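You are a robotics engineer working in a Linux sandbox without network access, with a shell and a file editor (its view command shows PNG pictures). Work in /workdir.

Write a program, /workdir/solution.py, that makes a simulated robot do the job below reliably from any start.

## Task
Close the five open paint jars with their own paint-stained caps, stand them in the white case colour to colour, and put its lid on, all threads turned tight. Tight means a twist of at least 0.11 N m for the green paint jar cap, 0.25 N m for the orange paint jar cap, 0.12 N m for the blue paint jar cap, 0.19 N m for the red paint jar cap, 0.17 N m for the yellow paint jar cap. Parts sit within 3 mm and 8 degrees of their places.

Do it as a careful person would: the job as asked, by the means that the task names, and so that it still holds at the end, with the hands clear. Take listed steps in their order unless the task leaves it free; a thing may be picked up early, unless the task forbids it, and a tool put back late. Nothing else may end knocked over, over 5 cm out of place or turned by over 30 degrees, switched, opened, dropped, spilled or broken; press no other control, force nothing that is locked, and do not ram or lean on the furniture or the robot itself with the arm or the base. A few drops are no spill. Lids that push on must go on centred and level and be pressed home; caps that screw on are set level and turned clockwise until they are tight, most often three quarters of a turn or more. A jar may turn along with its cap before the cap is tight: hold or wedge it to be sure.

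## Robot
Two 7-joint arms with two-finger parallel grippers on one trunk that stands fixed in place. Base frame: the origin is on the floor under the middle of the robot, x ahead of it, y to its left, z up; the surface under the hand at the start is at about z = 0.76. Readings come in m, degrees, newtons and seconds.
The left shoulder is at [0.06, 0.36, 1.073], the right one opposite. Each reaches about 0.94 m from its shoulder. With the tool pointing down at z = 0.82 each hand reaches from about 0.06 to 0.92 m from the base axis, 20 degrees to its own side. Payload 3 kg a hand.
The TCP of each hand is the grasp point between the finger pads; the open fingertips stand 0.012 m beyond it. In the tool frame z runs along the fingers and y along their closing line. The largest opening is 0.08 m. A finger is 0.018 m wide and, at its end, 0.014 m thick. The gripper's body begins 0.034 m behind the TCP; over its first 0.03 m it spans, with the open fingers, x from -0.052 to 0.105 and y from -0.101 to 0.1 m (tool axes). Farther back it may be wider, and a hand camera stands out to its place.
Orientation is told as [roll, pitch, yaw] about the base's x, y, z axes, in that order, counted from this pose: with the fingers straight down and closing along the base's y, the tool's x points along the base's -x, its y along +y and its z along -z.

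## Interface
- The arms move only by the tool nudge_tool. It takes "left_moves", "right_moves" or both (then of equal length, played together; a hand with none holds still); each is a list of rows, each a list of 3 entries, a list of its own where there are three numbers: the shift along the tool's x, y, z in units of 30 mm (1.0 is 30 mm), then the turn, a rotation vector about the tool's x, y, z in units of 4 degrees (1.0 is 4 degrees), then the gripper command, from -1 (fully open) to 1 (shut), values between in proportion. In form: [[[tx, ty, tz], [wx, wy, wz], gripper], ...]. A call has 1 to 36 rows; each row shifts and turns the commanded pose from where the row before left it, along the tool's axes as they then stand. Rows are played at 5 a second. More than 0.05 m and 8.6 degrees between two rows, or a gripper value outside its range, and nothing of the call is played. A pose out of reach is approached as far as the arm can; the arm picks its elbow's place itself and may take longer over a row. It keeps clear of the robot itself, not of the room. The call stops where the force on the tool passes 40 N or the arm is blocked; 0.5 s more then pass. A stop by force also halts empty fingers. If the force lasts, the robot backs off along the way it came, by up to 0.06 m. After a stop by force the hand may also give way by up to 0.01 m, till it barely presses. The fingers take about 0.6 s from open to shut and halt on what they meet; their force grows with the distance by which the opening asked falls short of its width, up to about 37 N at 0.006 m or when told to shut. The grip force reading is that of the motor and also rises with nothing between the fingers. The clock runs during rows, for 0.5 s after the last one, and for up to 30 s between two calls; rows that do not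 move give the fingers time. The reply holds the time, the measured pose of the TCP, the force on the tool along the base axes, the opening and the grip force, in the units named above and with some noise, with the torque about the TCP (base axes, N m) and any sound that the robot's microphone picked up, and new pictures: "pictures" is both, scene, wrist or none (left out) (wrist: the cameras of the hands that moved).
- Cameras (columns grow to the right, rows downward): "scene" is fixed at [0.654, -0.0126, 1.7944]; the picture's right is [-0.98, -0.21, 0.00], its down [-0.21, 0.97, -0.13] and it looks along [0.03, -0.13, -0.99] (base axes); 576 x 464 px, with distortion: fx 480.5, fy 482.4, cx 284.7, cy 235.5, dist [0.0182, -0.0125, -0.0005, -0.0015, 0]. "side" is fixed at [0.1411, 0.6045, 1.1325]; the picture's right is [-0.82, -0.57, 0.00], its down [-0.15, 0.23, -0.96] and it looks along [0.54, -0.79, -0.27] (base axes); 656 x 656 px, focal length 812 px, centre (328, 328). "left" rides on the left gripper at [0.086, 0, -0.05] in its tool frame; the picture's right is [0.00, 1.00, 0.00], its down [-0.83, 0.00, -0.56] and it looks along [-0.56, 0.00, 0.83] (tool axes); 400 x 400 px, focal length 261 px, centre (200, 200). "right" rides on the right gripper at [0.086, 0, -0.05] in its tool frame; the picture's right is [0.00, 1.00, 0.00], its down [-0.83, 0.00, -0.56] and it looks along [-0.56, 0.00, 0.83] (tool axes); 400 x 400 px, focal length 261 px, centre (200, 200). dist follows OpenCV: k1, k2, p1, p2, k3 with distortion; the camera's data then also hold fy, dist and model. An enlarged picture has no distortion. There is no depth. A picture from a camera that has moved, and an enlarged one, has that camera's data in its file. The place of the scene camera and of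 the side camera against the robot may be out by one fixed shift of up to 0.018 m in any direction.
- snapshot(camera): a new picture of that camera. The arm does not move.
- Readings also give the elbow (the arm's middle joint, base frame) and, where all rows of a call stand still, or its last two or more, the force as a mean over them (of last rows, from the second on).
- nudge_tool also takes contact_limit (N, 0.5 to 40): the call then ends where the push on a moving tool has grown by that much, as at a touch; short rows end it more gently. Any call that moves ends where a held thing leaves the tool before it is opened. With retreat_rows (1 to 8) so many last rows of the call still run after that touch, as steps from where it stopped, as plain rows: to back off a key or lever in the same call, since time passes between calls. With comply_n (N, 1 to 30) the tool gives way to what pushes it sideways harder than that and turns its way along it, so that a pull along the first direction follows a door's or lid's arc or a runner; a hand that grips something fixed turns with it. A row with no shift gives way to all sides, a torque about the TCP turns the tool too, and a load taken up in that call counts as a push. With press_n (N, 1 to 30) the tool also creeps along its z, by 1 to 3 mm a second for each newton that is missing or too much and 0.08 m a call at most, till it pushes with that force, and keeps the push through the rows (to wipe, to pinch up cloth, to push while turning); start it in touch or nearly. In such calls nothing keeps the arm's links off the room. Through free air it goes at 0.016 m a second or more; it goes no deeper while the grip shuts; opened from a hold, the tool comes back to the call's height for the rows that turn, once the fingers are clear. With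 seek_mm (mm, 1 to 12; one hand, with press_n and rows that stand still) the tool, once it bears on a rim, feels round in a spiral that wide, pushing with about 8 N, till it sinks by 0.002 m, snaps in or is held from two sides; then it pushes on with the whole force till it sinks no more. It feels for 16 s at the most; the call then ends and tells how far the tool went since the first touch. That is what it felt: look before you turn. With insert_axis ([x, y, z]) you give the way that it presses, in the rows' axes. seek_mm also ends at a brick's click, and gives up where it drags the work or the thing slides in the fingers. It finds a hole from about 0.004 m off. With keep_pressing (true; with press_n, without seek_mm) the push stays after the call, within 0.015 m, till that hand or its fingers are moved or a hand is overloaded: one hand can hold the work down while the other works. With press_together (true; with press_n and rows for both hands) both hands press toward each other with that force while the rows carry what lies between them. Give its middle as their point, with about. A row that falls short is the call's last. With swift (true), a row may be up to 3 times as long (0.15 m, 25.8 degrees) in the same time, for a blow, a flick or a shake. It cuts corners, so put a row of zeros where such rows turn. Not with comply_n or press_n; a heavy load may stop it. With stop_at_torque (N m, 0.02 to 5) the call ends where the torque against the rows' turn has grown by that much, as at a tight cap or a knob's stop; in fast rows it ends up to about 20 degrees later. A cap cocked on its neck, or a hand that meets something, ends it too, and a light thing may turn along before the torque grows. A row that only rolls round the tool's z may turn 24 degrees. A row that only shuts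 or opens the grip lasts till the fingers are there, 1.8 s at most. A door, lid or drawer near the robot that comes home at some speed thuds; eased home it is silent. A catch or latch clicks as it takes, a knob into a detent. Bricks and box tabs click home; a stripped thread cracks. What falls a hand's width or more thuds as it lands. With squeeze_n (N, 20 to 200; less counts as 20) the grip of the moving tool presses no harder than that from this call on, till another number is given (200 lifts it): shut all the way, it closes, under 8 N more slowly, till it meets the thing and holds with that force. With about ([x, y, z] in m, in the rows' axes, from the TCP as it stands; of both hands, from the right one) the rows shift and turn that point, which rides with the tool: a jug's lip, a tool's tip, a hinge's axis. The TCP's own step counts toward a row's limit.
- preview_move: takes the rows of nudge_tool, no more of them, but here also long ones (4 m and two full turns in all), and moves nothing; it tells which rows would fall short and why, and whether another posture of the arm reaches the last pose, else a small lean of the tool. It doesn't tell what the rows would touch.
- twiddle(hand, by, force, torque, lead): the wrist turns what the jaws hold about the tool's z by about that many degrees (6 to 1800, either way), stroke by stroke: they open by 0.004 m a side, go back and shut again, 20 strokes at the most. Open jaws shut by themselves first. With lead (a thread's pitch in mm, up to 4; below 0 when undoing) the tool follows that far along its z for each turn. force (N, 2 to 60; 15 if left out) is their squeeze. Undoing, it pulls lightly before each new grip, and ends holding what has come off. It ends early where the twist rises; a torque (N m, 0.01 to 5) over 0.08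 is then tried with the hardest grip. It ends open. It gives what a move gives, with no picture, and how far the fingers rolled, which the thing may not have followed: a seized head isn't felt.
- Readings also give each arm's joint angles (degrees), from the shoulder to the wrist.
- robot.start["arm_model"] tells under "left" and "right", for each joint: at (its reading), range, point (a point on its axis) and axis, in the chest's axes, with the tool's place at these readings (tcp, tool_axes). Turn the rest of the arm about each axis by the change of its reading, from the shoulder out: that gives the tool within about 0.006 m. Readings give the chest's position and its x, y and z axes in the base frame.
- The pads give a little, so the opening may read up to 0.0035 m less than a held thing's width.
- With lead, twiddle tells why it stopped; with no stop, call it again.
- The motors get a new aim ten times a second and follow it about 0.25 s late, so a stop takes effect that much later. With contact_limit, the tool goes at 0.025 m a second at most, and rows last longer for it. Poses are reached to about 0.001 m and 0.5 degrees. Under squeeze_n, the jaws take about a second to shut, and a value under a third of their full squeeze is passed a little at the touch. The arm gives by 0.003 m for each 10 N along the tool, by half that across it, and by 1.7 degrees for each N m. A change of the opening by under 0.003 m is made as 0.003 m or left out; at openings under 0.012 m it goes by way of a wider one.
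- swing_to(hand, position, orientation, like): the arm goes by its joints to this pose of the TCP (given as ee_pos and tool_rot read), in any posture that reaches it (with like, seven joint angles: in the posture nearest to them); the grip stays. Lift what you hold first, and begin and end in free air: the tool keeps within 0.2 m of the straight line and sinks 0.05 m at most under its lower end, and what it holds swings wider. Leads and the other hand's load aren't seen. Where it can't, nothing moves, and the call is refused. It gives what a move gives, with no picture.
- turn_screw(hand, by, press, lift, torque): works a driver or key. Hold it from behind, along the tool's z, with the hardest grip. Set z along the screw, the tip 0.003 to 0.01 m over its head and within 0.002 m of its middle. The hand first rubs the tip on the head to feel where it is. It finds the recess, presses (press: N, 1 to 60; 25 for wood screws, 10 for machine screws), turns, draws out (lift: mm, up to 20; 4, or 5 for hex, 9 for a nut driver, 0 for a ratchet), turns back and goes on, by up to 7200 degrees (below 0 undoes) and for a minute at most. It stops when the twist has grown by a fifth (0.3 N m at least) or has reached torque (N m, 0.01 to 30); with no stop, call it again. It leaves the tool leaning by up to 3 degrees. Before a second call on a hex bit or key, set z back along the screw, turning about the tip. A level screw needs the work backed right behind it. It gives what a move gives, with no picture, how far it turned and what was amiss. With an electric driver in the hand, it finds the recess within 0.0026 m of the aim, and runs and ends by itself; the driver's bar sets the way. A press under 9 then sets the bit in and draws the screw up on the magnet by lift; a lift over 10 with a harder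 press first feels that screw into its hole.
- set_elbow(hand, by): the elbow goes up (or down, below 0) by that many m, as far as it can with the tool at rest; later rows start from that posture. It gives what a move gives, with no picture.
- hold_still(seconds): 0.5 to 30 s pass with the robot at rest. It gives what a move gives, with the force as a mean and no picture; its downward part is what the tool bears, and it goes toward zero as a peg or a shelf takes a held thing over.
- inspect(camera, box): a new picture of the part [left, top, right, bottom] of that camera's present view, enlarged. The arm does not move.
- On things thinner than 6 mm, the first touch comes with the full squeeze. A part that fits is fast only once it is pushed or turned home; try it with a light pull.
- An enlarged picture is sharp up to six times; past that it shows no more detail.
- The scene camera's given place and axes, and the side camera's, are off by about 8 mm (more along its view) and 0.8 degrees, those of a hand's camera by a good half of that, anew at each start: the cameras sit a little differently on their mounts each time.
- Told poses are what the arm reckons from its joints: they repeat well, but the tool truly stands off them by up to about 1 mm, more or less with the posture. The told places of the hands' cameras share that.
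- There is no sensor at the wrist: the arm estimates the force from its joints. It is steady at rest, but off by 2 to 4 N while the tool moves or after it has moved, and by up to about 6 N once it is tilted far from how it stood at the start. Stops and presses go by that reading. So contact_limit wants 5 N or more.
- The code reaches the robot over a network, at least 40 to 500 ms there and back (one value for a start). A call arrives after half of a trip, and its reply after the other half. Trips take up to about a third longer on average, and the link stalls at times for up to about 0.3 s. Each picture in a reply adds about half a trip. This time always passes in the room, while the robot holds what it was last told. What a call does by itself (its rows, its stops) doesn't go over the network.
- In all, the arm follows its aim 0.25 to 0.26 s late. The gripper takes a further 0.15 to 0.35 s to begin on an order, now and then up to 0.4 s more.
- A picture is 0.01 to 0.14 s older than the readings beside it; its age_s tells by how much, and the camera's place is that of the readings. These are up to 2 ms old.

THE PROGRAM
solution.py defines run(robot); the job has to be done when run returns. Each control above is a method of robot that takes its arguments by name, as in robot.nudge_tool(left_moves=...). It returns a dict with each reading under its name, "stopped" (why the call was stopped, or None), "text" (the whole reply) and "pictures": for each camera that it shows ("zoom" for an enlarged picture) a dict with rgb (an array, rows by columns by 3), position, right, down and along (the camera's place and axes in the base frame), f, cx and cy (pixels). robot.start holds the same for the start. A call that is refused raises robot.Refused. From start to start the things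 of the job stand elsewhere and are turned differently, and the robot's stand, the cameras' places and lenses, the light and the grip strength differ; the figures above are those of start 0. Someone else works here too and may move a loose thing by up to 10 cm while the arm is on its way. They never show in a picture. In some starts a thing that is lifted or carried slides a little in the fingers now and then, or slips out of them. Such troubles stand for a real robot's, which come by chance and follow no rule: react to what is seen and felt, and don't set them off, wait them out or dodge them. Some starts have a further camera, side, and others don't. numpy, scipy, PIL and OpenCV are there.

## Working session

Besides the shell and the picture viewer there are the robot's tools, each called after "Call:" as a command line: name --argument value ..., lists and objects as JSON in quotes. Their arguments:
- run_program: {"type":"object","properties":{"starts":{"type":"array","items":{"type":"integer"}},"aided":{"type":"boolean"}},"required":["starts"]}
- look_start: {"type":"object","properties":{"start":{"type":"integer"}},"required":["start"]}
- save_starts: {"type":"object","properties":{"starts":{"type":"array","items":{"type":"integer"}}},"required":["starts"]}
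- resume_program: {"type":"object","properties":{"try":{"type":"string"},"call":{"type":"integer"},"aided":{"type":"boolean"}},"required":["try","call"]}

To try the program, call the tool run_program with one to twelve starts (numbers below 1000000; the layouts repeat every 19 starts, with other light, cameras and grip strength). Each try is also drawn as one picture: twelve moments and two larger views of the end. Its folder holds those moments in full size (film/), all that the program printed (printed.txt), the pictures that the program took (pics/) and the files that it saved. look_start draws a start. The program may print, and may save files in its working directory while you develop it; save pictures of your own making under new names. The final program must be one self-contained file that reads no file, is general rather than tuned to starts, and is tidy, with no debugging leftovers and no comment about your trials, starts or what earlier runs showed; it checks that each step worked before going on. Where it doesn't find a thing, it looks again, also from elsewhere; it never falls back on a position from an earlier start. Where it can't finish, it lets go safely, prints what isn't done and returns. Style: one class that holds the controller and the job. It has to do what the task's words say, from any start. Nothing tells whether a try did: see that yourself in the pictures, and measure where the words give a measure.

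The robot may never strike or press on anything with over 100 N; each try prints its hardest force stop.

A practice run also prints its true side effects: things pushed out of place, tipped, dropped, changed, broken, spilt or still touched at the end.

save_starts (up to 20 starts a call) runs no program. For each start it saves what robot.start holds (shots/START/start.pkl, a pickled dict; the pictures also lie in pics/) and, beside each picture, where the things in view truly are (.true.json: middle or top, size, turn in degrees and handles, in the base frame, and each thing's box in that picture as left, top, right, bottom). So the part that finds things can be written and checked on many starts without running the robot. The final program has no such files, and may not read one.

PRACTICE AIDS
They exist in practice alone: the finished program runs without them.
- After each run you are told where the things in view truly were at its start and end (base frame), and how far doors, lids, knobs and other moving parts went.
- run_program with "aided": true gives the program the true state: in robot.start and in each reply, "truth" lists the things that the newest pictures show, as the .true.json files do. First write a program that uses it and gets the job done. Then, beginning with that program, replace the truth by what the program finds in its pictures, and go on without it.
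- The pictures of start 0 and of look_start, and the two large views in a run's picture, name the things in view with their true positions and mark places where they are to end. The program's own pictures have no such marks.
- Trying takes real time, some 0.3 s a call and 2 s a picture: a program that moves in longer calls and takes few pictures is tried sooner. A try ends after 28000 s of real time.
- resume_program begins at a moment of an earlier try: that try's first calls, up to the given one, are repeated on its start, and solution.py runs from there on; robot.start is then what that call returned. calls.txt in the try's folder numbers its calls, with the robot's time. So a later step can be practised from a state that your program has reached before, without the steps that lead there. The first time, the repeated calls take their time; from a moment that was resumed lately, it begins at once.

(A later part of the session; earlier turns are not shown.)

```bash
cd /workdir && sed -n 1,480p dev/job.py
```

```text
# ---------------------------------------------------------------- the robot and its job

class PaintJob:
    """Drives both arms through the job. A step that goes wrong raises RuntimeError."""

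    def __init__(self, robot):
        self.robot = robot
        self.now = robot.start
        self.grip = {hand: -1.0 for hand in SIDE}
        self.camera = {hand: SimpleNamespace(place=LENS, axes=LENS_AXES, white=np.ones(3), support=0) for hand in SIDE}
        self.put_back = {}  # for each hand, the pose in which its load may be set down
        self.hang = 0.0  # how far the foot of the last load is below the tool
        self.overviews = []
        self.jars, self.caps, self.wells = {}, {}, {}
        self.case = self.lid = None
        self.handled = []  # the things that a mishap in the present step may have shifted
        self.grips_tried = []  # colour, yaw and tilt of the grips on caps so far
        self.grips_blocked = []  # thing and yaw of the grips that met something
        self.tries = {}  # for each colour, how many more mishaps its jar and cap are allowed
        self.tight = set()
        self.lid_on = False
        self.chest = np.array(robot.start["chest position"])
        self.arms = robot.start["arm_model"]

    # ------------------------------------------------------------ kinematics

    def forward(self, hand, joints):
        """The tool's place and axes, and each joint's point and axis, at these joint angles."""
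        arm = self.arms[hand]
        axes = np.array(arm["axis"]) / np.linalg.norm(arm["axis"], axis=1, keepdims=True)
        turns = Rotation.from_rotvec(axes * np.radians(np.subtract(joints, arm["at"]))[:, None]).as_matrix()
        R, shift, points, directions = np.eye(3), self.chest, [], []
        for point, axis, joint_turn in zip(np.array(arm["point"]), axes, turns):
            points.append(R @ point + shift)
            directions.append(R @ axis)
            shift, R = shift + R @ (point - joint_turn @ point), R @ joint_turn
        return R @ arm["tcp"] + shift, R @ np.transpose(arm["tool_axes"]), np.array(points), np.array(directions)

    def solve(self, hand, p, R, joints):
        """Joint angles near the given ones that reach the pose, or None."""
        low, high = np.transpose(self.arms[hand]["range"])
        for _ in range(60):
            place, axes, points, directions = self.forward(hand, joints)
            error = np.r_[p - place, 0.3 * Rotation.from_matrix(R @ axes.T).as_rotvec()]
            if np.linalg.norm(error) < 3e-4:
                return np.array(joints, float)
            jacobian = np.r_[np.cross(directions, place - points).T, 0.3 * directions.T]
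            change = np.degrees(jacobian.T @ np.linalg.solve(jacobian @ jacobian.T + 1e-4 * np.eye(6), error))
            joints = np.clip(joints + change * min(1, 15 / np.abs(change).max()), low + 5, high - 5)
        return None

    def shoulder(self, hand):
        return self.chest + [0.06, 0.36 * SIDE[hand], 0]

    def bearing(self, hand, p):
        offset = p - self.shoulder(hand)
        return np.degrees(np.arctan2(offset[1], offset[0]))

    def posture(self, hand, p, yaw, tilt=0):
        """Joint angles, elbow up, for a hand that points down; None if it is out of reach."""
        R = down(yaw, tilt)
        wrist = p - 0.207 * R[:, 2] - self.shoulder(hand)
        outward = wrist - R[:, 2] * (wrist @ R[:, 2])
        roll = SIDE[hand] * (yaw - self.bearing(hand, p))
        if np.linalg.norm(wrist - 0.088 * outward / np.linalg.norm(outward)) > 0.712 or not -200 < roll < 110:
            return None
        return self.solve(hand, p, R, np.array([-SIDE[hand] * self.bearing(hand, p), 25, 0, 115, 0, 40, roll]))

    def pose(self, hand):
        return np.array(self.now[hand + "_ee_pos"]), turn("xyz", self.now[hand + "_tool_rot"]) @ TOOL_DOWN

    def angles(self, hand):
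        """Yaw, counted with the wrist's whole turns, and tilt of a hand that points down."""
        R = self.pose(hand)[1]
        *joints, roll = self.now[hand + "_joint angles"]
        unrolled = self.forward(hand, joints + [0])[1]
        rough = np.degrees(np.arctan2(-unrolled[0, 1], unrolled[1, 1])) + SIDE[hand] * roll
        return rough + wrap(np.degrees(np.arctan2(-R[0, 1], R[1, 1])) - rough), np.degrees(np.arctan2(R[2, 0], -R[2, 2]))

    # ------------------------------------------------------------ motion

    def nudge(self, hand, rows, **options):
        """Play rows of shift (m) and turn (degrees) in tool axes; tells why they were stopped."""
        for first in range(0, len(rows), 36):
            moves = [[np.divide(shift, 0.03).tolist(), np.divide(rotation, 4).tolist(), self.grip[hand]]
                     for shift, rotation in rows[first:first + 36]]
            self.now = self.robot.nudge_tool(**{hand + "_moves": moves}, **options)
            if self.now["stopped"]:
                return self.now["stopped"]
        return None

    def follow(self, hand, poses, **options):
        poses = [self.pose(hand)] + poses
        return self.nudge(hand, [((b - a) @ A, turn_between(A, B)) for (a, A), (b, B) in zip(poses, poses[1:])], **options)

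    def line(self, hand, p, R, step):
        start, axes = self.pose(hand)
        rotation = turn_between(axes, axes if R is None else R)
        count = int(max(np.linalg.norm(p - start) / step, np.linalg.norm(rotation) / 7)) + 1
        return [(start + (p - start) * t, axes @ Rotation.from_rotvec(rotation * t, degrees=True).as_matrix())
                for t in np.arange(1, count + 1) / count]

    def arrive(self, hand, poses):
        """Follow poses through free air, and make sure that the hand ends at the last one."""
        p, R = poses[-1]
        for tolerance in (0.0012, 0.005):
            stopped = self.follow(hand, poses)
            if stopped:
                raise RuntimeError(f"the {hand} hand was stopped: {stopped}")
            place, axes = self.pose(hand)
            if max(np.linalg.norm(place - p), 0.0015 * np.linalg.norm(turn_between(axes, R))) < tolerance:
                return
            poses = self.line(hand, p, R, 0.03)
        raise RuntimeError(f"the {hand} hand did not reach its place")

    def move(self, hand, p, R=None):
        self.arrive(hand, self.line(hand, p, R, 0.03))

    def travel(self, hand, p, yaw, tilt=0, height=CRUISE):
        """Go up to the given height, across while turning, and down."""
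        here, goal = np.r_[self.pose(hand)[0], self.angles(hand)], np.r_[p, yaw, tilt]
        if distance(here, goal) < 0.025 and np.abs(goal - here)[3:].max() < 5:
            height = 0
        poses = []
        for corner in (np.r_[here[:2], max(here[2], height), here[3:]], np.r_[goal[:2], max(goal[2], height), goal[3:]], goal):
            count = int(np.ceil(max(np.linalg.norm((corner - here)[:3]) / 0.035, np.linalg.norm((corner - here)[3:]) / 7.3)))
            poses += [(state[:3], down(*state[3:])) for state in np.linspace(here, corner, count + 1)[1:]]
            here = corner
        self.arrive(hand, poses or [(p, down(yaw, tilt))])

    def try_swing(self, hand, p, R, joints):
        """Go to a pose by the joints, in the posture nearest to these; tells whether the arm found a way."""
        try:
            self.now = self.robot.swing_to(hand=hand, position=p.tolist(), orientation=told_angles(R), like=joints.tolist())
        except self.robot.Refused:
            return False
        if self.now["stopped"]:
            raise RuntimeError(f"the {hand} hand was stopped: {self.now['stopped']}")
        return True

    def swing(self, hand, p, R, like):
        """Change to another posture; where the arm finds no way at once, in shorter legs."""
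        goal = self.solve(hand, p, R, np.array(like, float))
        goal = np.array(like, float) if goal is None else goal
        for legs in (1, 2, 4):
            start, joints = self.pose(hand)[0], np.array(self.now[hand + "_joint angles"])
            for t in np.arange(1, legs) / legs:
                between = joints + t * (goal - joints)
                self.try_swing(hand, start + t * (p - start) + 0.03 * UP, self.forward(hand, between)[1], between)
            if self.try_swing(hand, p, R, goal):
                return
        raise RuntimeError(f"the {hand} arm finds no way to its next posture")

    def swing_upright(self, hand, p, yaw):
        self.swing(hand, p, down(yaw), self.posture(hand, p, yaw))

    def is_level(self, hand):
        return self.pose(hand)[1][2, 2] > -0.6

    def is_wound_up(self, hand):
        """Whether the elbow has drifted far to one side, as it does over many moves."""
        return abs(self.now[hand + "_joint angles"][2]) > 50

    def park(self, hand):
        """Draw an arm back to its own side, with the hand pointing down and the elbow up."""
        p, yaw = np.array([0.42, 0.36 * SIDE[hand], TABLE + 0.22]), 0 if hand == "left" else 70
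        here = self.pose(hand)[0]
        if self.is_level(hand):
            self.swing_upright(hand, p, yaw)
        elif self.is_wound_up(hand):
            self.follow(hand, self.line(hand, at(here, max(here[2], p[2])), None, 0.03))
            self.swing_upright(hand, p, yaw)
        elif np.linalg.norm(here - p) > 0.05:
            self.travel(hand, p, yaw, height=CRUISE + 0.02)

    def feel(self, hand, p, R=None):
        """Go slowly toward a place until the tool touches something; tells how far short it stopped."""
        self.follow(hand, self.line(hand, p, R, 0.0028), contact_limit=6)
        return np.linalg.norm(self.pose(hand)[0] - p)

    def lower(self, hand, p, R, tolerance=0.003, stretch=1):
        """Lower a load that should come to rest with the tool at p; tells whether it did.

        If it bears on a rim, places round p are tried, `stretch` times as far along the tool's x as across."""
        rings = [(0.0011, angle) for angle in (0, 180, 120, 300, 60, 240)] + [(0.002, angle) for angle in range(30, 360, 60)]
        for aside, angle in [(0, 0)] + rings:
            place = p + aside * R @ (turn("z", angle)[:, 0] * [stretch, 1, 1])
            if aside:
                self.move(hand, at(place, self.pose(hand)[0][2] + 0.004), R)
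            self.feel(hand, place - 0.007 * UP, R)
            height = self.pose(hand)[0][2] - p[2]
            if height < tolerance:
                return height > -0.005
        return False

    def width(self, hand):
        return self.now[hand + "_gripper_width"]

    def jaws(self, hand, width, **options):
        self.grip[hand] = float(np.clip(1 - width / 0.04, -1, 1))
        self.nudge(hand, [([0, 0, 0], [0, 0, 0])], **options)

    def clasp(self, hand, size, squeeze):
        """Shut the jaws on a thing of that size."""
        self.jaws(hand, 0, squeeze_n=squeeze)
        if not -0.005 < self.width(hand) - size < 0.001:
            self.jaws(hand, size + 0.012)
            raise RuntimeError(f"the {hand} hand did not get hold of its part")

    def holds(self, hand):
        return self.grip[hand] > 0.9 and self.width(hand) > 0.008

    def release(self, hand, rise=0.06):
        """Open a little and draw straight up."""
        self.jaws(hand, self.width(hand) + 0.014)
        self.move(hand, self.pose(hand)[0] + rise * UP)

    # ------------------------------------------------------------ looking

    def shoot(self, hand, point=None, half=None):
        """A picture of a hand's camera: the whole view, or enlarged to `half` m round a point."""
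        p, R = self.pose(hand)
        if point is None:
            return self.robot.snapshot(camera=hand)["pictures"][hand], p, self.width(hand)
        whole = self.robot.start["pictures"][hand]
        d = ((point - p) @ R - self.camera[hand].place) @ self.camera[hand].axes
        size = np.array(whole["rgb"].shape[1::-1])
        reach = np.clip(whole["f"] * half / d[2], size.min() / 12, size.min() / 2 - 1)
        middle = np.clip([whole["cx"], whole["cy"]] + whole["f"] * d[:2] / d[2], reach, size - reach)
        return self.robot.inspect(camera=hand, box=np.r_[middle - reach, middle + reach].tolist())["pictures"]["zoom"], p, self.width(hand)

    def look(self, hand, point=None, half=None):
        return make_view(self.shoot(hand, point, half), self.camera[hand])

    def aim(self, hand, point, span, attitudes, slack=0.0):
        """Point the camera at a place from `span` m away, with the first yaw and tilt that can be reached.

        To reach it, the hand may stay up to `slack` m nearer to its shoulder."""
        inward = -turn("z", self.bearing(hand, point))[:, 0]
        for (yaw, tilt), short in itertools.product(attitudes, np.arange(0, slack + 0.01, 0.02)):
            p = point + short * inward - down(yaw, tilt) @ (span * LENS_AXES[:, 2] + LENS)
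            if self.posture(hand, p, yaw, tilt) is not None:
                self.travel(hand, p, yaw, tilt, CRUISE + 0.02)
                return True
        return False

    def overlook(self, hand, spot, yaw):
        """Bring a hand's camera high above a spot, with the other arm out of the way."""
        self.park(OTHER[hand])
        if self.is_wound_up(hand):
            self.park(hand)
        if self.grip[hand] > -1:
            self.jaws(hand, 0.08)
        return self.aim(hand, spot, 0.37, [(yaw, 25), (yaw, 12), (yaw, 0), (0, 0)])

    @staticmethod
    def spots(hand, shift):
        """Middles of the squares that cover a hand's share of the table."""
        squares = [(0.8, 0.22), (0.52, 0.22)] if hand == "left" else [(0.52, -0.34), (0.8, -0.34), (0.8, -0.06), (0.52, -0.06)]
        return [np.array([x + shift, y + shift, TABLE]) for x, y in squares]

    def known(self, *but):
        things = [*self.jars.values(), *self.caps.values(), self.case, self.lid]
        return [thing for thing in things if thing is not None and not any(thing is other for other in but)]

    def is_new(self, seen, sought=None):
        """Whether a sighting is none of the other things that are known, nor hidden by one."""
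        height = model(seen).height
        points = np.array([seen.p] + [in_line(seen.eye, seen.p + height * UP, z) for z in np.linspace(height, 0.046, 6)])
        return all(gap(points, other).min() > 0.003 for other in self.known(sought))

    def scan(self, hand, spot, things, sought=None):
        """New jars and caps round a spot: whatever looks like one of these things is enlarged and told apart."""
        tiles = [self.look(hand, spot + [x, y, 0.015], 0.1) for x in (-0.07, 0.07) for y in (-0.07, 0.07)]
        hints = [seen for tile in tiles for thing in things for seen in sightings(tile, thing, 8, 0.4) if self.is_new(seen, sought)]
        tops, found = [], []
        for hint in sorted(hints, key=lambda hint: -hint.support):
            top = in_line(hint.eye, hint.p + model(hint).height * UP, 0.025)
            if all(distance(top, other) > 0.012 for other in tops):
                tops.append(top)
                view = self.look(hand, top, 0.04)
                found += sightings(view, hint, 4, 0.4)[:1] if hint.kind == "lying jar" else identify(view, top)
        return [seen for seen in found if self.is_new(seen, sought)]

    def take_stock(self, found):
        """Settle which of the sightings are the parts of the job; tells whether all are among them."""
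        def new(kind):
            return [seen for seen in found if seen.kind == kind and self.is_new(seen)]

        self.jars, self.caps, self.case, self.lid = {}, {}, None, None
        self.case = max(new("case"), key=lambda seen: seen.support, default=None)
        self.jars = sort_by_colour(new("open jar"))
        self.caps = sort_by_colour(new("cap, mouth up"))
        self.lid = max(new("lid"), key=lambda seen: seen.support, default=None)
        return len(self.known()) == 2 * len(HUE) + 2 and min(self.case.support, self.lid.support) > SURE

    def survey(self):
        """Gauge the cameras and find all parts; while some are missing, look again from other places."""
        pictures = {hand: [self.robot.start["pictures"][hand]] for hand in SIDE}
        things = [make_thing("open jar")] + [make_thing("cap, mouth up", size) for size in SIZES]
        found = []
        for shift, yaw in ((0, 0), (0.06, 30), (-0.07, -30)):
            for hand in ("left", "right"):
                shots = [self.shoot(hand) for spot in self.spots(hand, shift) if self.overlook(hand, spot, yaw)]
                pictures[hand] += [shot[0] for shot in shots]
                self.camera[hand] = max(self.camera[hand], calibrate(pictures[hand]), key=lambda camera: camera.support)
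                for view in (make_view(shot, self.camera[hand]) for shot in shots):
                    self.overviews.append(view)
                    found += sightings(view, make_thing("case", filled={}), 1) + sightings(view, make_thing("lid"), 3)
            for hand in ("right", "left"):
                for spot in self.spots(hand, shift)[::-1]:
                    self.take_stock(found)
                    if self.overlook(hand, spot, yaw):
                        found += self.scan(hand, spot, things)
                if self.take_stock(found) and min(camera.support for camera in self.camera.values()) > 0.6:
                    return

    def pick_out(self, hand, spot, yaw, thing, kinds):
        """Sightings of a thing from above a spot; a jar or cap counts only if it holds up from close by."""
        if thing.colour is None:
            return [seen for seen in sightings(self.look(hand), thing, 3, 0.45) if self.is_new(seen, thing)]
        found = self.scan(hand, spot, [altered(thing, kind=kind) for kind in kinds], thing)
        for seen in sorted(found, key=lambda seen: -seen.support):
            if seen.kind in kinds and could_be(seen, thing.colour):
                seen.colour = thing.colour
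                yaws = heading(seen.R) + np.array([0, 180, -180]) if seen.kind == "lying jar" else [yaw, 0]
                if self.aim(hand, seen.p, 0.2, [(way, 5) for way in yaws], 0.04) and self.measure(hand, seen):
                    return [seen]
        return []

    def search(self, thing, kinds):
        """Find a thing anew, as one of these kinds: round its last place first, then twice all over the table."""
        nearest = "left" if thing.p[1] > 0.12 else "right"
        places = [(nearest, at(thing.p, TABLE), yaw) for yaw in (0, -60 * SIDE[nearest])]
        for shift, yaw in ((-0.05, 0), (0.05, 40)):
            places += sorted(((hand, spot, -yaw * SIDE[hand]) for hand in SIDE for spot in self.spots(hand, shift)),
                             key=lambda place: distance(place[1], thing.p))
        found = []
        for hand, spot, yaw in places:
            if self.overlook(hand, spot, yaw):
                found += self.pick_out(hand, spot, yaw, thing, kinds)
            if any(seen.colour or seen.support > SURE for seen in found):
                break
        if not found:
            self.tries[thing.colour] = 0
            self.caps.pop(thing.colour, None)
            raise RuntimeError(f"{name(thing)} is not to be seen")
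        seen = max(found, key=lambda seen: seen.support)
        thing.kind, thing.p, thing.R = seen.kind, seen.p, seen.R if thing.colour else same_way(seen.R, thing.R)
        for hand in SIDE:
            self.park(hand)

    def measure(self, hand, thing):
        """Measure a jar, cap or well from close by; tells whether it shows as it is known, near its place."""
        view = self.look(hand, thing.p + model(thing).height / 2 * UP, 0.042)
        guesses = [thing] + [altered(thing, p=p, R=R) for p, R in candidates(view, model(thing), 4)]
        found = [seen for seen in match(view, guesses) if could_be(seen, thing.colour) and distance(seen.p, thing.p) < 0.018]
        if not found or abs(heading(thing.R.T @ found[0].R)) > 12:
            return False
        thing.p = found[0].p
        return True

    def hover(self, hand, thing, offset, yaw, tilt=0, height=CRUISE):
        """Bring the tool to an offset from a thing and measure the thing: from there, or else from straight above."""
        for _ in range(3):
            aimed = thing.p
            self.travel(hand, aimed + offset, yaw, tilt, height)
            if not self.measure(hand, thing):
                if not (self.aim(hand, thing.p, 0.21, [(yaw, 34), (yaw, 20)]) and self.measure(hand, thing)):
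                    raise RuntimeError(f"{name(thing)} is not where it was")
                self.travel(hand, thing.p + offset, yaw, tilt, height)
            if distance(aimed, thing.p) < 0.006:
                return
        raise RuntimeError(f"{name(thing)} does not stay in its place")

    def measure_aloft(self, hand, thing, top, R, spread, frame):
        """Place of the top and axes of a cap or closed jar in the air, starting from a guess."""
        shape = model(thing)
        view = self.look(hand, top - R[:, 2] * shape.height / 2, 0.03 + shape.height / 3)
        lift = np.r_[0, 0, shape.height - CAP_HEIGHT / 2, 0, 0, 0]
        p, R, support = fit([view], lambda eye: shape.outline(eye + lift[:3]) - lift,
                            top - R[:, 2] * CAP_HEIGHT / 2, R, spread, frame=frame)
        if support < 0.5:
            raise RuntimeError(f"{name(thing)} is not in the fingers as it should be")
        return p + R[:, 2] * CAP_HEIGHT / 2, R

    def check_load(self, hand, thing):
        """The foot of the held cap or closed jar, as an offset from the tool; it has to hang straight."""
        p, R = self.pose(hand)
        if not self.holds(hand):
            raise RuntimeError(f"{name(thing)} has left the fingers")
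        height = model(thing).height
        expected = p + (height - self.hang) * UP
        top, axes = self.measure_aloft(hand, thing, expected, np.eye(3), [0.003, 0.001, 0.003, 1.5, 7, 0], R)
        if axes[2, 2] < np.cos(np.radians(4.5)) or np.linalg.norm(top - expected) > 0.005:
            raise RuntimeError(f"{name(thing)} has slid in the fingers")
        if abs(top[2] - expected[2]) < 0.002:  # the height of the grip is known better than the distance is seen
            top = in_line(p + R @ self.camera[hand].place, top, (top[2] + 2 * expected[2]) / 3 - TABLE)
        return top - height * UP - p

    def measure_box(self, hand, thing, yaw):
        """Measure the case or its lid across and along its length; the hand ends above it with that yaw."""
        self.aim(hand, thing.p + 0.02 * UP, 0.22, [(yaw + 90, 15), (yaw - 90, 15), (yaw + 90, 0), (yaw - 90, 0)])
        across = self.look(hand)
        found = [seen for seen in sightings(across, thing, 3) if distance(seen.p, thing.p) < 0.02]
        if not found:
            raise RuntimeError(f"{name(thing)} is not where it was")
        yaw = along(found[0], yaw)
        R = same_way(found[0].R, thing.R)
        halves = [self.look(hand, found[0].p + side * 0.06 * R[:, 0] + 0.03 * UP, 0.065) for side in (-1, 1)]
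        p, R, _ = fit(halves, model(thing).close_up, found[0].p, R, [0.006, 0.002, 0, 0, 0, 1], 0.0005, R)
        self.travel(hand, at(p, TABLE + 0.14), yaw)
        seen, thing.R, support = fit([self.look(hand)], model(thing).outline, p, R, [0.002, 0.002, 0, 0, 0, 0.7], 0.0007, R)
        if support < 0.3:
            raise RuntimeError(f"{name(thing)} is not where it was")
        thing.p = p + R[:, 1] * (R[:, 1] @ (seen - p))
        return along(thing, yaw)

    # ------------------------------------------------------------ planning

    def free_spot(self, wish, points, *but):
        """The place near the wished one where these points round it have the most room on the table."""
        grid = table_grid([0.45, -0.05], 0.4, 0.005)
        room = bare_table(self.overviews, grid)
        for thing in self.known(*but):
            room = np.minimum(room, gap(grid, thing))
        room = np.min([np.roll(room, (-round(y / 0.005), -round(x / 0.005)), (0, 1)) for x, y in points], 0)
        offset = np.abs(grid[..., :2] - wish)
        score = np.minimum(room, 0.06) - 0.1 * np.linalg.norm(offset, axis=2) - (offset > [0.07, 0.1]).any(2)
        return grid[np.unravel_index(score.argmax(), score.shape)]

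    def station(self, *but):
        """A free place on the table between the shoulders, and the place near it where the hands meet."""
        spot = self.free_spot([0.4, -0.03], [(0, 0), (0, 0.06), (0, 0.11)], *but)
        return spot, np.array([max(spot[0], 0.39), spot[1], TABLE + 0.155])

    def spare_spot(self, hand):
        """A free place on a hand's own side that the right hand reaches too."""
        return self.free_spot([0.4, -0.03 + 0.13 * SIDE[hand]], [(0, 0)])

    def study(self, caps):
        """Measure some caps that lie together from several sides; returns a field of what stands round them."""
        middle, views, zooms = np.mean([cap.p for cap in caps], 0), [], []
        self.park("left")
        self.jaws("right", 0.08)
        for attitudes in ([(-60, 5), (-35, 0)], [(10, 10), (0, 0)], [(90, 0), (110, 15), (130, 20)], [(170, 10), (170, 30)]):
            if self.aim("right", middle, 0.26, attitudes, 0.08):
                views.append(self.look("right"))
                zooms.append(self.look("right", middle, 0.075))
        if not views:
            raise RuntimeError("the caps that are left are out of reach")
        for cap in caps:
            p, _, support = fit(zooms, model(cap).outline, cap.p, np.eye(3), [0.003, 0.003, 0, 0, 0, 0], 0.0007)
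            if support < 0.4:
                self.handled = [cap]
                raise RuntimeError(f"the {cap.colour} cap is not where it was")
            cap.p = p
        return obstacle_field(self.overviews + views, middle, self.known())

    @staticmethod
    def cap_grip(tilt, yaw):
        """Where the tool stands from the foot of a cap to take it with the fingertips just off the table."""
        angle = np.radians(tilt)
        forward = down(yaw)[:, 0]
        return (0.0025 + 0.012 * np.cos(angle) + 0.009 * np.sin(angle)) * UP - 0.004 * np.sin(angle) * forward

    def cap_grips(self, cap, field):
        """Ways to take a cap: yaw, tilt, the room to fixed things and the room to each of the other caps."""
        hand_points = np.vstack([finger_points(2 * CAP_RADIUS[cap.colour] + 0.006), body_points()])
        body = hand_points[:, 2] < -0.033
        grips = []
        for yaw, tilt in itertools.product(range(-90, 221, 10), range(0, 41 if cap.kind == "cap, mouth up" else 1, 5)):
            p = cap.p + self.cap_grip(tilt, yaw)
            if self.posture("right", p, yaw, tilt) is not None:
                points = p + hand_points @ down(yaw, tilt).T
                tried = sum(colour == cap.colour and abs(yaw - a) < 15 and abs(tilt - b) < 8 for colour, a, b in self.grips_tried)
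                room = min(field(points).min(), points[body, 2].min() - TABLE - 0.008,
                           0.012 - 2e-5 * abs(tilt - 15) - 2e-6 * abs(yaw - 90),
```

```bash
cd /workdir && sed -n 481,930p dev/job.py; cat dev/dbg.py; cat dev/ed.py
```

```text
                           *[2 * gap(points, thing).min() for thing in self.known(*self.caps.values())])
                rooms = {other.colour: 2 * gap(points, other).min() for other in self.caps.values() if other is not cap}
                grips.append((yaw, tilt, 0.003 * tried, room, rooms))
        return grips

    def plan_cap(self, colours):
        """The cap to take next, with the yaw and tilt for it, so that the tightest grip of all has the most room."""
        caps = [cap for cap in self.caps.values() if distance(cap.p, self.caps[colours[0]].p) < 0.12]
        field = self.study(caps)
        grips = {cap.colour: self.cap_grips(cap, field) for cap in caps if cap.colour in colours}
        plans = []
        for order in itertools.permutations(colour for colour in grips if grips[colour]):
            best = [max((min([room] + [rooms[other] for other in rooms if other not in order[:i]]) - doubt, yaw, tilt)
                        for yaw, tilt, doubt, room, rooms in grips[colour]) for i, colour in enumerate(order)]
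            if best:
                plans.append((sorted(room for room, _, _ in best), order[0], *best[0][1:]))
        if not plans:
            raise RuntimeError("the caps that are left are out of reach")
        self.grips_tried.append(max(plans)[1:])
        return self.grips_tried[-1]

    def plan_grip(self, thing, height, wish=90):
        """The hand, the offset from the thing's foot and the yaw with which a jar or cap is best taken at that height."""
        for hand in ("right", "left"):
            options = []
            for yaw, offset in grips(thing, height):
                if self.posture(hand, thing.p + offset, yaw) is not None:
                    fingers = thing.p + offset + finger_points(breadth(thing, yaw) + 0.014) @ down(yaw).T
                    room = min(0.012, *[gap(fingers, other).min() for other in self.known(thing)])
                    blocked = sum(other is thing and abs(wrap(yaw - a, 180)) < 15 for other, a in self.grips_blocked)
                    options.append((room - 0.004 * blocked - 1e-5 * abs(wrap(yaw + SIDE[hand] * wish)), yaw, offset))
            if options:
                _, yaw, offset = max(options, key=lambda option: option[0])
                return hand, offset, yaw
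        raise RuntimeError(f"{name(thing)} is out of reach")

    # ------------------------------------------------------------ steps of the job

    def take(self, hand, thing, offset, yaw, tilt=0, opening=0.014, squeeze=HARD):
        """Take a jar or cap from above, with the tool at an offset from its foot."""
        size = breadth(thing, yaw)
        self.jaws(hand, size + opening)
        self.hover(hand, thing, offset + 0.046 * UP, yaw, tilt)
        p = thing.p + offset
        self.move(hand, at(p, max(p[2] + 0.025, TABLE + 0.061)), down(yaw, tilt))
        if self.feel(hand, p, down(yaw, tilt)) > 0.003:
            self.grips_blocked.append((thing, yaw))
            raise RuntimeError(f"the fingers met something beside {name(thing)}")
        self.put_back[hand] = (p, yaw, tilt)
        self.clasp(hand, size, squeeze)
        self.hang = self.pose(hand)[0][2] - TABLE

    def set_down(self, hand, p, yaw, tilt=0):
        """Carry a load to a free place, stand it there and let go; a jar or cap goes low over the other parts."""
        self.travel(hand, p + 0.02 * UP, yaw, tilt, p[2] + 0.06 if p[0] < 0.7 and self.width(hand) < 0.048 else CRUISE + 0.02)
        self.feel(hand, p - 0.006 * UP, down(yaw, tilt))
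        held = self.holds(hand)
        self.release(hand, 0.04)
        if not held:
            raise RuntimeError(f"the {hand} hand has lost its part")

    def make_room(self, jar):
        """Stand a jar elsewhere if the right hand can't reach it or has no room to turn round it."""
        p = jar.p + 0.044 * UP
        circle = p + arc(CAP_RADIUS[jar.colour] + 0.014, -0.012)[:, :3]
        if (self.posture("right", p + 0.06 * UP, self.bearing("right", p) + 180) is not None
                and all(gap(circle, other).min() > 0 for other in self.known(jar))):
            return
        hand, offset, yaw = self.plan_grip(jar, 0.022 if jar.kind == "open jar" else 0.04)
        self.park(OTHER[hand])
        spot = self.spare_spot(hand)
        self.take(hand, jar, offset, yaw)
        jar.p = spot
        self.put_back[hand] = (spot + offset, -90 * SIDE[hand], 0)
        self.set_down(hand, *self.put_back[hand])
        self.park(hand)

    def hand_over(self, thing, top, R, retreat, yaw):
        """Let the left hand, with the axes R, take a thing by its top and stand it in its place with that yaw."""
        size, place = breadth(thing, yaw), thing.p + (model(thing).height + 0.002) * UP
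        self.move("left", top - 0.02 * R[:, 2], R)
        if self.feel("left", top - 0.002 * R[:, 2], R) > 0.003:
            raise RuntimeError(f"the left hand met something beside {name(thing)}")
        self.clasp("left", size, GENTLE)
        self.jaws("right", size + 0.014)
        self.put_back["left"] = (place, yaw, 0)
        self.move("right", self.pose("right")[0] + retreat)
        self.park("right")
        self.swing_upright("left", place + 0.126 * UP, yaw)
        self.set_down("left", *self.put_back["left"])
        self.park("left")

    def stand_up(self, jar):
        """Pass a jar that lies on its side from the right hand to the left, which stands it on the table.

        If it can't be taken with its cap pointing away from the right hand's camera, it is first laid elsewhere."""
        station, meeting = self.station(jar)
        hand, offset, yaw = self.plan_grip(jar, 0.015, heading(jar.R))
        self.park(OTHER[hand])
        self.take(hand, jar, offset, yaw)
        turned, laying = wrap(yaw - heading(jar.R)), -45 * SIDE[hand]
        offset = offset @ jar.R
        jar.p, jar.R = station, turn("z", laying - turned)
        self.put_back[hand] = (station + jar.R @ offset, laying, 0)
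        if hand == "left" or abs(turned) > 45:
            self.set_down(hand, *self.put_back[hand])
            return
        self.travel("right", meeting, 90)
        top = meeting + [0, CLOSED_HEIGHT / 2 - offset[0], 0]
        self.jaws("left", 2 * CAP_RADIUS[jar.colour] + 0.014)
        self.swing("left", top + [0, 0.1, 0.05], LEVEL["left"], LEVEL_JOINTS["left"])
        if not self.holds("right"):
            raise RuntimeError(f"the {jar.colour} jar has left the fingers")
        jar.kind, jar.R = "closed jar", np.eye(3)
        self.hand_over(jar, top, LEVEL["left"], [0, -0.04, 0.04], -90)

    def set_upright(self, jar):
        for _ in range(3):
            if jar.kind == "lying jar":
                self.stand_up(jar)
        if jar.kind == "lying jar":
            raise RuntimeError(f"the {jar.colour} jar still lies on its side")

    def turn_over(self, cap, yaw, tilt):
        """Pass a cap that lies mouth up from the right hand to the left, which lays it mouth down."""
        size, (station, meeting) = 2 * CAP_RADIUS[cap.colour], self.station(cap)
        offset = self.cap_grip(tilt, yaw)
        self.take("right", cap, offset, yaw, tilt, 0.007, GENTLE)
        top = -offset @ down(yaw, tilt)
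        self.travel("right", meeting + [0.05, -0.12, 0.015], 90, min(tilt, 20))
        cap.p = station
        self.put_back["right"] = (station + self.cap_grip(tilt, 90), 90, tilt)

        offering, taking = turn("x", 90) @ down(90, tilt), turn("x", -90) @ TOOL_DOWN
        self.swing("right", meeting - offering @ top + 0.03 * UP, offering, LEVEL_JOINTS["right"])
        self.move("right", meeting - offering @ top, offering)
        self.jaws("left", size + 0.014)
        self.swing("left", meeting + [0, 0.075, 0.05], taking, [8, 17, 25, 152, 121, 78, -83])
        self.move("left", meeting + [0, 0.034, 0], taking)
        if not self.holds("right"):
            raise RuntimeError(f"the {cap.colour} cap has left the fingers")
        axes = turn("x", -90)
        cap.kind = "cap"
        top, seen = self.measure_aloft("left", cap, meeting, axes, [0.002, 0.003, 0.004, 6, 0, 1.5], np.eye(3))
        self.hand_over(cap, top, seen @ axes.T @ taking, [0, -0.07, 0], 0)

    def screw_on(self, jar, cap, yaw):
        """Set the cap on its jar, or take it where it sits there, and turn it most of the way home."""
        start = self.bearing("right", jar.p) + 180
        if cap is None:
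            self.take("right", jar, (CLOSED_HEIGHT + 0.002) * UP, start)
        else:
            self.take("right", cap, self.cap_grip(0, 0) - 0.001 * UP, yaw)
            self.hover("right", jar, 0.085 * UP, start, height=TABLE + 0.085)
            p = jar.p + (CLOSED_HEIGHT - CAP_HEIGHT + THREAD_PITCH) * UP - self.check_load("right", cap)
            self.move("right", p + 0.02 * UP, down(start))
            if not self.lower("right", p, down(start)):
                raise RuntimeError(f"the {jar.colour} cap did not go onto its jar")
            jar.kind = "closed jar"
            del self.caps[jar.colour]
        self.nudge("right", [([0, 0, 0], [0, 0, 12])] * 23, press_n=15)
        p, (yaw, _) = self.pose("right")[0], self.angles("right")
        jar.p, self.hang = at(p, TABLE), p[2] - TABLE
        self.put_back["right"] = (p, yaw, 0)

    def tighten(self, jar):
        """Hold the jar in the left hand and turn its cap until the twist, felt as the give of the left wrist, stays high."""
        home, size = self.put_back["right"][0], 2 * CAP_RADIUS[jar.colour]
        self.put_back["right"] = (home, 70, 0)
        self.travel("right", self.station()[1], 140, height=TABLE + 0.11)
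        waist = self.pose("right")[0] + self.check_load("right", jar) + 0.012 * UP
        self.jaws("left", 0.05)
        self.swing("left", waist + [0, 0.12, 0.07], LEVEL["left"], LEVEL_JOINTS["left"])
        self.move("left", waist + [0, 0.03, 0], LEVEL["left"])
        if self.feel("left", waist + [0, 0.001, 0], LEVEL["left"]) > 0.003:
            raise RuntimeError(f"the left hand met something beside the {jar.colour} jar")
        self.clasp("left", 0.03, HARD)
        rest = self.pose("left")[1]

        twists = []
        while len(twists) < 20 and jar.colour not in self.tight:
            if self.angles("right")[0] < 45:
                self.jaws("right", size + 0.008)
                self.nudge("right", [([0, 0, 0], [0, 0, -20])] * 5)
                self.clasp("right", size, HARD)
            self.nudge("right", [([0, 0, THREAD_PITCH / 72], [0, 0, 5])] * 5)
            twists.append(-(rest @ turn_between(rest, self.pose("left")[1]))[2] / WRIST_GIVE)
            wanted = max(0.3, 1.3 * TWIST[jar.colour]) if len(twists) < 14 else TWIST[jar.colour]
            if len(twists) > 4 and sum(twist > wanted for twist in twists[-3:]) >= 2:
                self.tight.add(jar.colour)

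        self.jaws("left", 0.05)
        self.move("left", waist + [0, 0.08, 0], LEVEL["left"])
        self.move("left", waist + [0, 0.16, 0.07], LEVEL["left"])
        self.park("left")
        self.set_down("right", *self.put_back["right"])
        if jar.colour not in self.tight:
            raise RuntimeError(f"the {jar.colour} cap did not come tight")

    def close_jar(self, colours):
        """Close the jar of one of these colours: one that has its cap on already, or the one whose cap lies best."""
        started = [colour for colour in colours if colour not in self.caps]
        colour, yaw, tilt = (started[0], 0, 0) if started else self.plan_cap(colours)
        jar, cap = self.jars[colour], self.caps.get(colour)
        self.handled = [jar]
        self.set_upright(jar)
        self.make_room(jar)
        if cap is not None and cap.kind == "cap, mouth up":
            self.handled = [cap]
            self.turn_over(cap, yaw, tilt)
            yaw = self.plan_grip(cap, CAP_HEIGHT, 150)[2]
        self.handled = [jar] if cap is None else [jar, cap]
        self.screw_on(jar, cap, yaw)
        self.tighten(jar)

    def read_case(self):
        """Measure the case; see by the rings which colour goes into which well, and which jars stand in theirs."""
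        case = self.case
        self.park("left")
        self.jaws("right", 0.08)
        yaw = heading(case.R) % 180
        self.aim("right", case.p + 0.018 * UP, 0.22, [(yaw - 90, 20), (yaw + 90, 20), (yaw, 20)], 0.06)
        view = self.look("right", case.p + 0.018 * UP, 0.12)
        found = [seen for seen in sightings(view, case, 2, 0.45) if distance(seen.p, case.p) < 0.015]
        if not found:
            raise RuntimeError("the case is not where it was")
        case.p, case.R = found[0].p, same_way(found[0].R, case.R)
        if not self.wells:
            wells = [make_thing("well", p=case.p + x * case.R[:, 0], x=x, support=1) for x in WELLS]
            wells = sort_by_colour([altered(well, paint=paint_seen(view, well)) for well in wells])
            if len(wells) < len(WELLS):
                raise RuntimeError("the colours of the wells are not clear")
            self.wells = {colour: well.x for colour, well in wells.items()}
        for colour in self.tight & set(self.jars):
            cap = case.p + self.wells[colour] * case.R[:, 0] + (WELL_FLOOR + CLOSED_HEIGHT - CAP_HEIGHT) * UP
            outline = model(make_thing("cap", colour)).outline
            p, _, support = fit([view], outline, cap, np.eye(3), [0.002, 0.002, 0, 0, 0, 0], 1.3 * pixel_size(view))
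            if support > 0.45 and distance(p, cap) < 0.0035:
                case.filled[self.wells[colour]] = colour
                del self.jars[colour]

    def stow(self, jar):
        """Stand a closed jar in the well of its colour."""
        case = self.case
        self.handled = [jar]
        self.set_upright(jar)
        if self.plan_grip(jar, 0.04)[0] != "right":
            self.make_room(jar)
        self.take("right", jar, *self.plan_grip(jar, 0.04)[1:])
        self.handled = [case, jar]
        well, yaw = make_thing("well", jar.colour, case.p + self.wells[jar.colour] * case.R[:, 0]), heading(case.R) % 180
        self.hover("right", well, 0.105 * UP, yaw, height=TABLE + 0.105)
        p = well.p + WELL_FLOOR * UP - self.check_load("right", jar)
        self.move("right", p + 0.03 * UP, down(yaw))
        if not self.lower("right", p, down(yaw), 0.004):
            raise RuntimeError(f"the {jar.colour} jar did not go into its well")
        self.release("right", 0.05)
        jar.p = well.p
        self.read_case()
        if jar.colour in self.jars:
            raise RuntimeError(f"the {jar.colour} jar does not stand in its well")

    def lid_hand(self, *boxes):
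        """The hand that reaches these places of the case and the lid; the other one is parked."""
        hand = "left" if all(self.posture("left", box.p + 0.1 * UP, -90) is not None for box in boxes) else "right"
        self.park(OTHER[hand])
        self.jaws(hand, 0.08)
        return hand

    def take_lid(self, hand, yaw, top=LID_HEIGHT):
        p = self.lid.p + (top - LID_HEIGHT + LID_GRIP) * UP
        self.travel(hand, p + 0.03 * UP, yaw)
        if self.feel(hand, p, down(yaw)) > 0.003:
            raise RuntimeError("the fingers met something beside the lid")
        self.put_back[hand] = (p, yaw, 0)
        self.clasp(hand, 0.054, GENTLE)

    def put_lid_on(self):
        case, lid = self.case, self.lid
        self.handled = [case]
        hand = self.lid_hand(case, lid)
        yaw = self.measure_box(hand, case, along(case, -90 * SIDE[hand]))
        self.take_lid(hand, self.measure_box(hand, lid, along(lid, (yaw - 90 * SIDE[hand]) / 2)))
        p = case.p + (LID_GRIP + LID_SEAT) * UP
        self.travel(hand, p + 0.055 * UP, yaw, height=p[2] + 0.065)
        if not (self.holds(hand) and self.lower(hand, p, down(yaw), stretch=2.5)):
            raise RuntimeError("the lid did not go onto the case")
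        self.nudge(hand, [([0, 0, 0], [0, 0, 0])] * 10, press_n=14)
        self.release(hand, 0.08)
        self.check_lid(hand, yaw)

    def feel_top(self, box):
        """The height of what lies over the middle of the case or the lid, by the touch of shut fingers."""
        hand = self.lid_hand(box)
        yaw = along(box, -90 * SIDE[hand])
        self.jaws(hand, 0)
        self.travel(hand, box.p + 0.11 * UP, yaw)
        top = 0.028 + self.feel(hand, box.p + 0.04 * UP, down(yaw))
        self.move(hand, box.p + 0.11 * UP)
        return top

    def turn_lid_over(self, home):
        """Pass a lid that lies mouth up from the right hand to the left, which lays it mouth down."""
        lid, meeting = self.lid, np.array([0.43, -0.03, TABLE + 0.22])
        self.park("left")
        self.jaws("right", 0.08)
        self.take_lid("right", self.measure_box("right", lid, along(lid, 90)))
        self.travel("right", meeting, 90)
        self.swing("right", meeting, LEVEL["right"], LEVEL_JOINTS["right"])
        top = meeting + [0, LID_GRIP, 0]
        self.jaws("left", 0.07)
        self.swing("left", top + [0, 0.1, 0.03], LEVEL["left"], LEVEL_JOINTS["left"])
        lid.p, lid.R = home.p, home.R
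        self.hand_over(lid, top, LEVEL["left"], [0, -0.07, 0], along(lid, -90))

    def recover_lid(self, home):
        """Find the lid after a mishap; if it lies on the case or mouth up, lay it mouth down in its first place."""
        lid = self.lid
        self.handled = []
        lid.p, lid.R = self.case.p, self.case.R
        top = self.feel_top(lid)
        if top < WELL_FLOOR + CLOSED_HEIGHT + 0.002:
            self.search(lid, ["lid"])
            top = self.feel_top(lid)
        if top < LID_HEIGHT - 0.008:
            self.turn_lid_over(home)
        elif top > LID_HEIGHT + 0.002:
            hand = self.lid_hand(lid, home)
            yaw = along(lid, -90 * SIDE[hand])
            self.take_lid(hand, yaw, top)
            lid.p, lid.R = home.p, home.R
            self.put_back[hand] = (lid.p + LID_GRIP * UP, along(lid, (yaw - 90 * SIDE[hand]) / 2), 0)
            self.set_down(hand, *self.put_back[hand])
            self.search(lid, ["lid"])

    def check_lid(self, hand, yaw):
        """Make sure that the lid sits level on the case, and over its middle."""
        case = self.case
        self.jaws(hand, 0.08)
        self.aim(hand, case.p + 0.02 * UP, 0.22, [(yaw + 90, 15), (yaw - 90, 15), (yaw + 90, 0), (yaw - 90, 0)])
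        seat = case.p + LID_SEAT * UP
        halves = [self.look(hand, seat + side * 0.06 * case.R[:, 0] + 0.03 * UP, 0.065) for side in (-1, 1)]
        p, R, support = fit(halves, model(self.lid).close_up, seat, case.R, [0.003, 0.003, 0.003, 0, 2, 1.5], 0.0005, case.R)
        if support < 0.3 or distance(p, seat) > 0.006 or p[2] > seat[2] + 0.005 or abs(R[2, 0]) > 0.04:
            raise RuntimeError("the lid does not sit on the case")
        self.lid_on = True

    # ------------------------------------------------------------ the whole job

    def clear_hands(self):
        """Stand what the hands hold on the table, and draw both arms back."""
        for hand in filter(self.holds, SIDE):
            self.jaws(hand, 0)
        if all(map(self.holds, SIDE)):
            self.jaws("left", self.width("left") + 0.02)
        for hand in sorted(SIDE, key=self.holds):
            p = self.pose(hand)[0]
            if self.holds(hand):
                place, yaw, tilt = self.put_back[hand]
                self.put_back[hand] = (at(self.spare_spot(hand), place[2]), -90 * SIDE[hand], tilt)  # should this fail
                if self.is_level(hand):
                    self.swing_upright(hand, at(p, CRUISE + 0.02), -45 * SIDE[hand])
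                self.set_down(hand, place, yaw, tilt)
            elif self.is_level(hand):
                self.jaws(hand, max(0.05, self.width(hand)))
                self.move(hand, p + [0, 0.08 * SIDE[hand], 0])
                self.move(hand, p + [0, 0.14 * SIDE[hand], 0.07])
            self.park(hand)

    def try_step(self, step, *args):
        """Do a step, and tell whether it worked."""
        try:
            step(*args)
            return True
        except (RuntimeError, self.robot.Refused) as mishap:
            print(f"{self.now['time']:.0f} s: {mishap}")
            return False

    def attempt(self, step, *args):
        """Do a step; after a mishap, clear the hands and find the things that it handled anew."""
        if any(map(self.holds, SIDE)):
            return False
        if self.try_step(step, *args):
            return True
        any(self.try_step(self.clear_hands) for _ in range(3))
        if not any(map(self.holds, SIDE)):
            for thing in self.handled:
                self.try_step(self.refind, thing)
        return False

    def refind(self, thing):
        colour = thing.colour
        if thing is self.caps.get(colour):
            self.search(thing, ["cap, mouth up", "cap"])
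        elif thing is self.jars.get(colour):
            self.search(thing, ["closed jar", "lying jar"] + ["open jar"] * (colour not in self.tight))
            if thing.kind != "open jar":
                self.caps.pop(colour, None)
            elif colour not in self.caps:
                self.caps[colour] = make_thing("cap", colour, thing.p)
                self.refind(self.caps[colour])
        elif thing is self.case:
            self.search(thing, ["case"])
            if self.jars:
                self.read_case()

    def close_jars(self):
        self.tries = {colour: 8 for colour in self.jars if colour in self.caps}
        while colours := [colour for colour, left in self.tries.items() if left > 0 and colour not in self.tight]:
            self.handled = []
            if not self.attempt(self.close_jar, colours):
                self.tries[next((thing.colour for thing in self.handled if thing.colour in colours), colours[0])] -= 1

    def stow_jars(self):
        """Fill the case from one end, so that no jar hides the next well from the hand's camera.

        A jar that gives trouble gets its turn again when the others are out of its way."""
        self.handled = [self.case]
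        if any(self.attempt(self.read_case) for _ in range(3)):
            toward_camera = np.sign(down(heading(self.case.R) % 180)[:, 0] @ self.case.R[:, 0])
            for colour in 3 * sorted(self.tight, key=lambda colour: toward_camera * self.wells[colour]):
                self.tries[colour] = 4
                while colour in self.jars and self.tries[colour] > 0 and not self.attempt(self.stow, self.jars[colour]):
                    self.tries[colour] -= 1

    def close_case(self):
        home = altered(self.lid)
        if not self.attempt(self.put_lid_on):
            any(self.attempt(self.recover_lid, home) and self.attempt(self.put_lid_on) for _ in range(5))

    def run(self):
        any(self.attempt(self.survey) for _ in range(2))
        self.close_jars()
        if self.case is not None:
            self.stow_jars()
        stowed = list(self.case.filled.values()) if self.case else []
        if len(stowed) == len(HUE) and self.lid is not None:
            self.close_case()
        any(self.try_step(self.clear_hands) for _ in range(3))
        undone = ([f"the {colour} jar is not closed tight" for colour in HUE if colour not in self.tight]
                  + [f"the {colour} jar is not in the case" for colour in HUE if colour not in stowed]
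                  + ["the lid is not on"] * (not self.lid_on))
        print("Not done: " + "; ".join(undone) + "." if undone else "Done: the jars are closed tight, in the case and under the lid.")


def run(robot):
    PaintJob(robot).run()


# ---- debug tail
import re, pickle, time, traceback, sys, inspect as _insp
_log = open('log.txt', 'w'); _shots = []; _T = {}; _job = [None]
np.set_printoptions(precision=4, suppress=True, linewidth=200)
def L(*a): print('%6.1f' % _job[0].now['time'], *a, file=_log, flush=True)
def _where(n=4): return '<'.join(f.function for f in _insp.stack(0)[2:] if f.function not in ('w', '<lambda>', '<genexpr>', '<listcomp>', 'attempt', 'try_step', '_run_code', '_run_module_as_main', 'run', '<module>', 'look', 'nudge', 'follow', 'arrive'))[:70]
class _Spy:
    def __init__(s, r): s.r = r; s.start = r.start; s.Refused = r.Refused; s.n = 0
    def __getattr__(s, name):
        def w(**kw):
            s.n += 1
            try: o = getattr(s.r, name)(**kw)
            except s.Refused as e: L('REFUSED', name, _where(), e); raise
            if name == 'set_elbow': L('ELBOW', _job[0].now[kw['hand'] + '_joint angles'], o[kw['hand'] + '_joint angles'], np.subtract(o[kw['hand'] + '_ee_pos'], _job[0].now[kw['hand'] + '_ee_pos']), o.get('stopped'), o['text'][:90].replace(chr(10), ' '))
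            for x in o.get('truth') or []: _T[x['name']] = x
            if o.get('stopped') and 'changed by as much' not in o['stopped']: L('STOP', s.n, _where(), o['stopped'])
            m = re.search(r'[^\n]*(crack|thud|click|sound|heard|clatter)[^\n]*', o.get('text', ''), re.I)
            if m: L('SOUND', s.n, _where(), m.group(0)); print('SOUND', o.get('time'), m.group(0)[:80])
            return o
        return w
_fit = fit; _sup = []
def fit(views, outline, p, R, spread, grain=0.0004, frame=np.eye(3)):
    r = _fit(views, outline, p, R, spread, grain, frame)
    w = _insp.stack(0)[1].function
    if w == 'match' and _insp.stack(0)[2].function == 'measure': _sup.append(round(r[2], 2))
    if w not in ('match', 'read_case'): L('  fit', w, 'moved', ((r[0] - p) @ frame * 1000).round(1), 'turn', (Rotation.from_matrix(r[1] @ R.T).as_rotvec(degrees=True) @ frame).round(1), 'sup %.2f' % r[2])
    return r
def _name(t): return f"{t.colour or ''} {t.kind} {t.p[:2].round(4)} {heading(t.R):.0f}"
class Dbg(PaintJob):
    def shoot(s, hand, point=None, half=None):
        shot = super().shoot(hand, point, half); c = dict(shot[0]); c['rgb'] = cv2.imencode('.png', c['rgb'])[1]
        _shots.append(dict(tag=_where(), h=hand, cam=c, p=shot[1], w=shot[2], t=s.now['time'], n=s.robot.n, T={k: v for k, v in _T.items() if 'paint' in k})); return shot
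    def survey(s):
        t = time.process_time(); super().survey(); L('survey cpu %.0f' % (time.process_time() - t))
        for x in s.known(): L('  found', _name(x), round(heading(x.R)), '%.2f' % x.support, x.paint and np.round(x.paint, 2))
    def measure(s, hand, thing):
        p = thing.p; _sup.clear(); r = super().measure(hand, thing); L('  measure', _name(thing), ((thing.p - p) * 1000).round(1), _sup, '' if r else 'UNSEEN'); return r
    def scan(s, hand, spot, things, sought=None):
        n = s.robot.n; r = super().scan(hand, spot, things, sought)
        L('  scan', hand, spot[:2], 'zooms', s.robot.n - n - 4, [(x.kind[:8], x.p[:2].round(3).tolist(), round(x.support, 2), x.paint and round(x.paint[0])) for x in r])
        return r
    def cap_grips(s, cap, field):
        r = super().cap_grips(cap, field); s.dbg_grips = {**getattr(s, 'dbg_grips', {}), cap.colour: r}; return r
    def feel(s, hand, p, R=None):
        r = super().feel(hand, p, R); L('  feel', _where()[:22], hand, 'short %.1f' % (r * 1000), s.pose(hand)[0], bool(s.now['stopped'])); return r
    def clasp(s, hand, size, squeeze):
        try: super().clasp(hand, size, squeeze)
        finally: L('  clasp', hand, size, s.width(hand), s.now[hand + '_grip_force'])
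    def nudge(s, hand, rows, **o):
        r = super().nudge(hand, rows, **o)
        if _insp.stack(0)[1].function == 'tighten': R = s.pose('left')[1]; L('  twist yawR %.0f left %.2f' % (s.angles('right')[0], np.degrees(np.arctan2(R[1, 1], R[0, 1]))), s.now['right_wrist_force'])
        return r
    def plan_cap(s, colours):
        r = super().plan_cap(colours); g = [g for g in s.dbg_grips[r[0]] if g[:2] == r[1:]][0]
        L('plan', r, 'fixed %.1f caps %.1f' % (g[3] * 1000, 1000 * min([0.02, *g[4].values()])), [(c, k.kind[-2:], k.p[:2].round(3).tolist()) for c, k in s.caps.items()]); return r
    def check_load(s, hand, thing):
        r = super().check_load(hand, thing); L('  load', ((r + s.hang * UP) @ s.pose(hand)[1] * 1000).round(1)); return r
    def try_step(s, step, *args):
        def w():
            try: step(*args)
            except Exception as e: L('MISHAP', s.robot.n, e, [f.name for f in traceback.extract_tb(e.__traceback__) if f.name != 'w'], s.now['left_joint angles'], s.now['right_joint angles']); raise
        return super().try_step(w)
for _n in ('turn_over', 'screw_on', 'tighten', 'stow', 'put_lid_on', 'search', 'make_room', 'read_case', 'stand_up', 'recover_lid', 'turn_lid_over'):
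    def _mk(n):
        def w(s, *a, **k):
            L(n.upper(), 'call', s.robot.n, *[_name(x) if isinstance(x, SimpleNamespace) else x for x in a], s.now['right_joint angles']); return getattr(PaintJob, n)(s, *a, **k)
        return w
    setattr(Dbg, _n, _mk(_n))
def run(robot):
    j = _job[0] = Dbg(_Spy(robot))
    try: j.run()
    finally: pickle.dump(dict(shots=_shots, camera={h: vars(c) for h, c in j.camera.items()}), open('data.pkl', 'wb'))
class Ed:
    def __init__(s,f): s.f='/workdir/dev/'+f; s.s=open(s.f).read()
    def rep(s,a,b,n=1):
        assert s.s.count(a)==n or (n==0 and a in s.s),(s.s.count(a),a)
        s.s=s.s.replace(a,b)
    def cut(s,a,b,new):
        i=s.s.index(a); j=s.s.index(b,i); s.s=s.s[:i]+new+s.s[j:]
    def save(s): open(s.f,'w').write(s.s)
```

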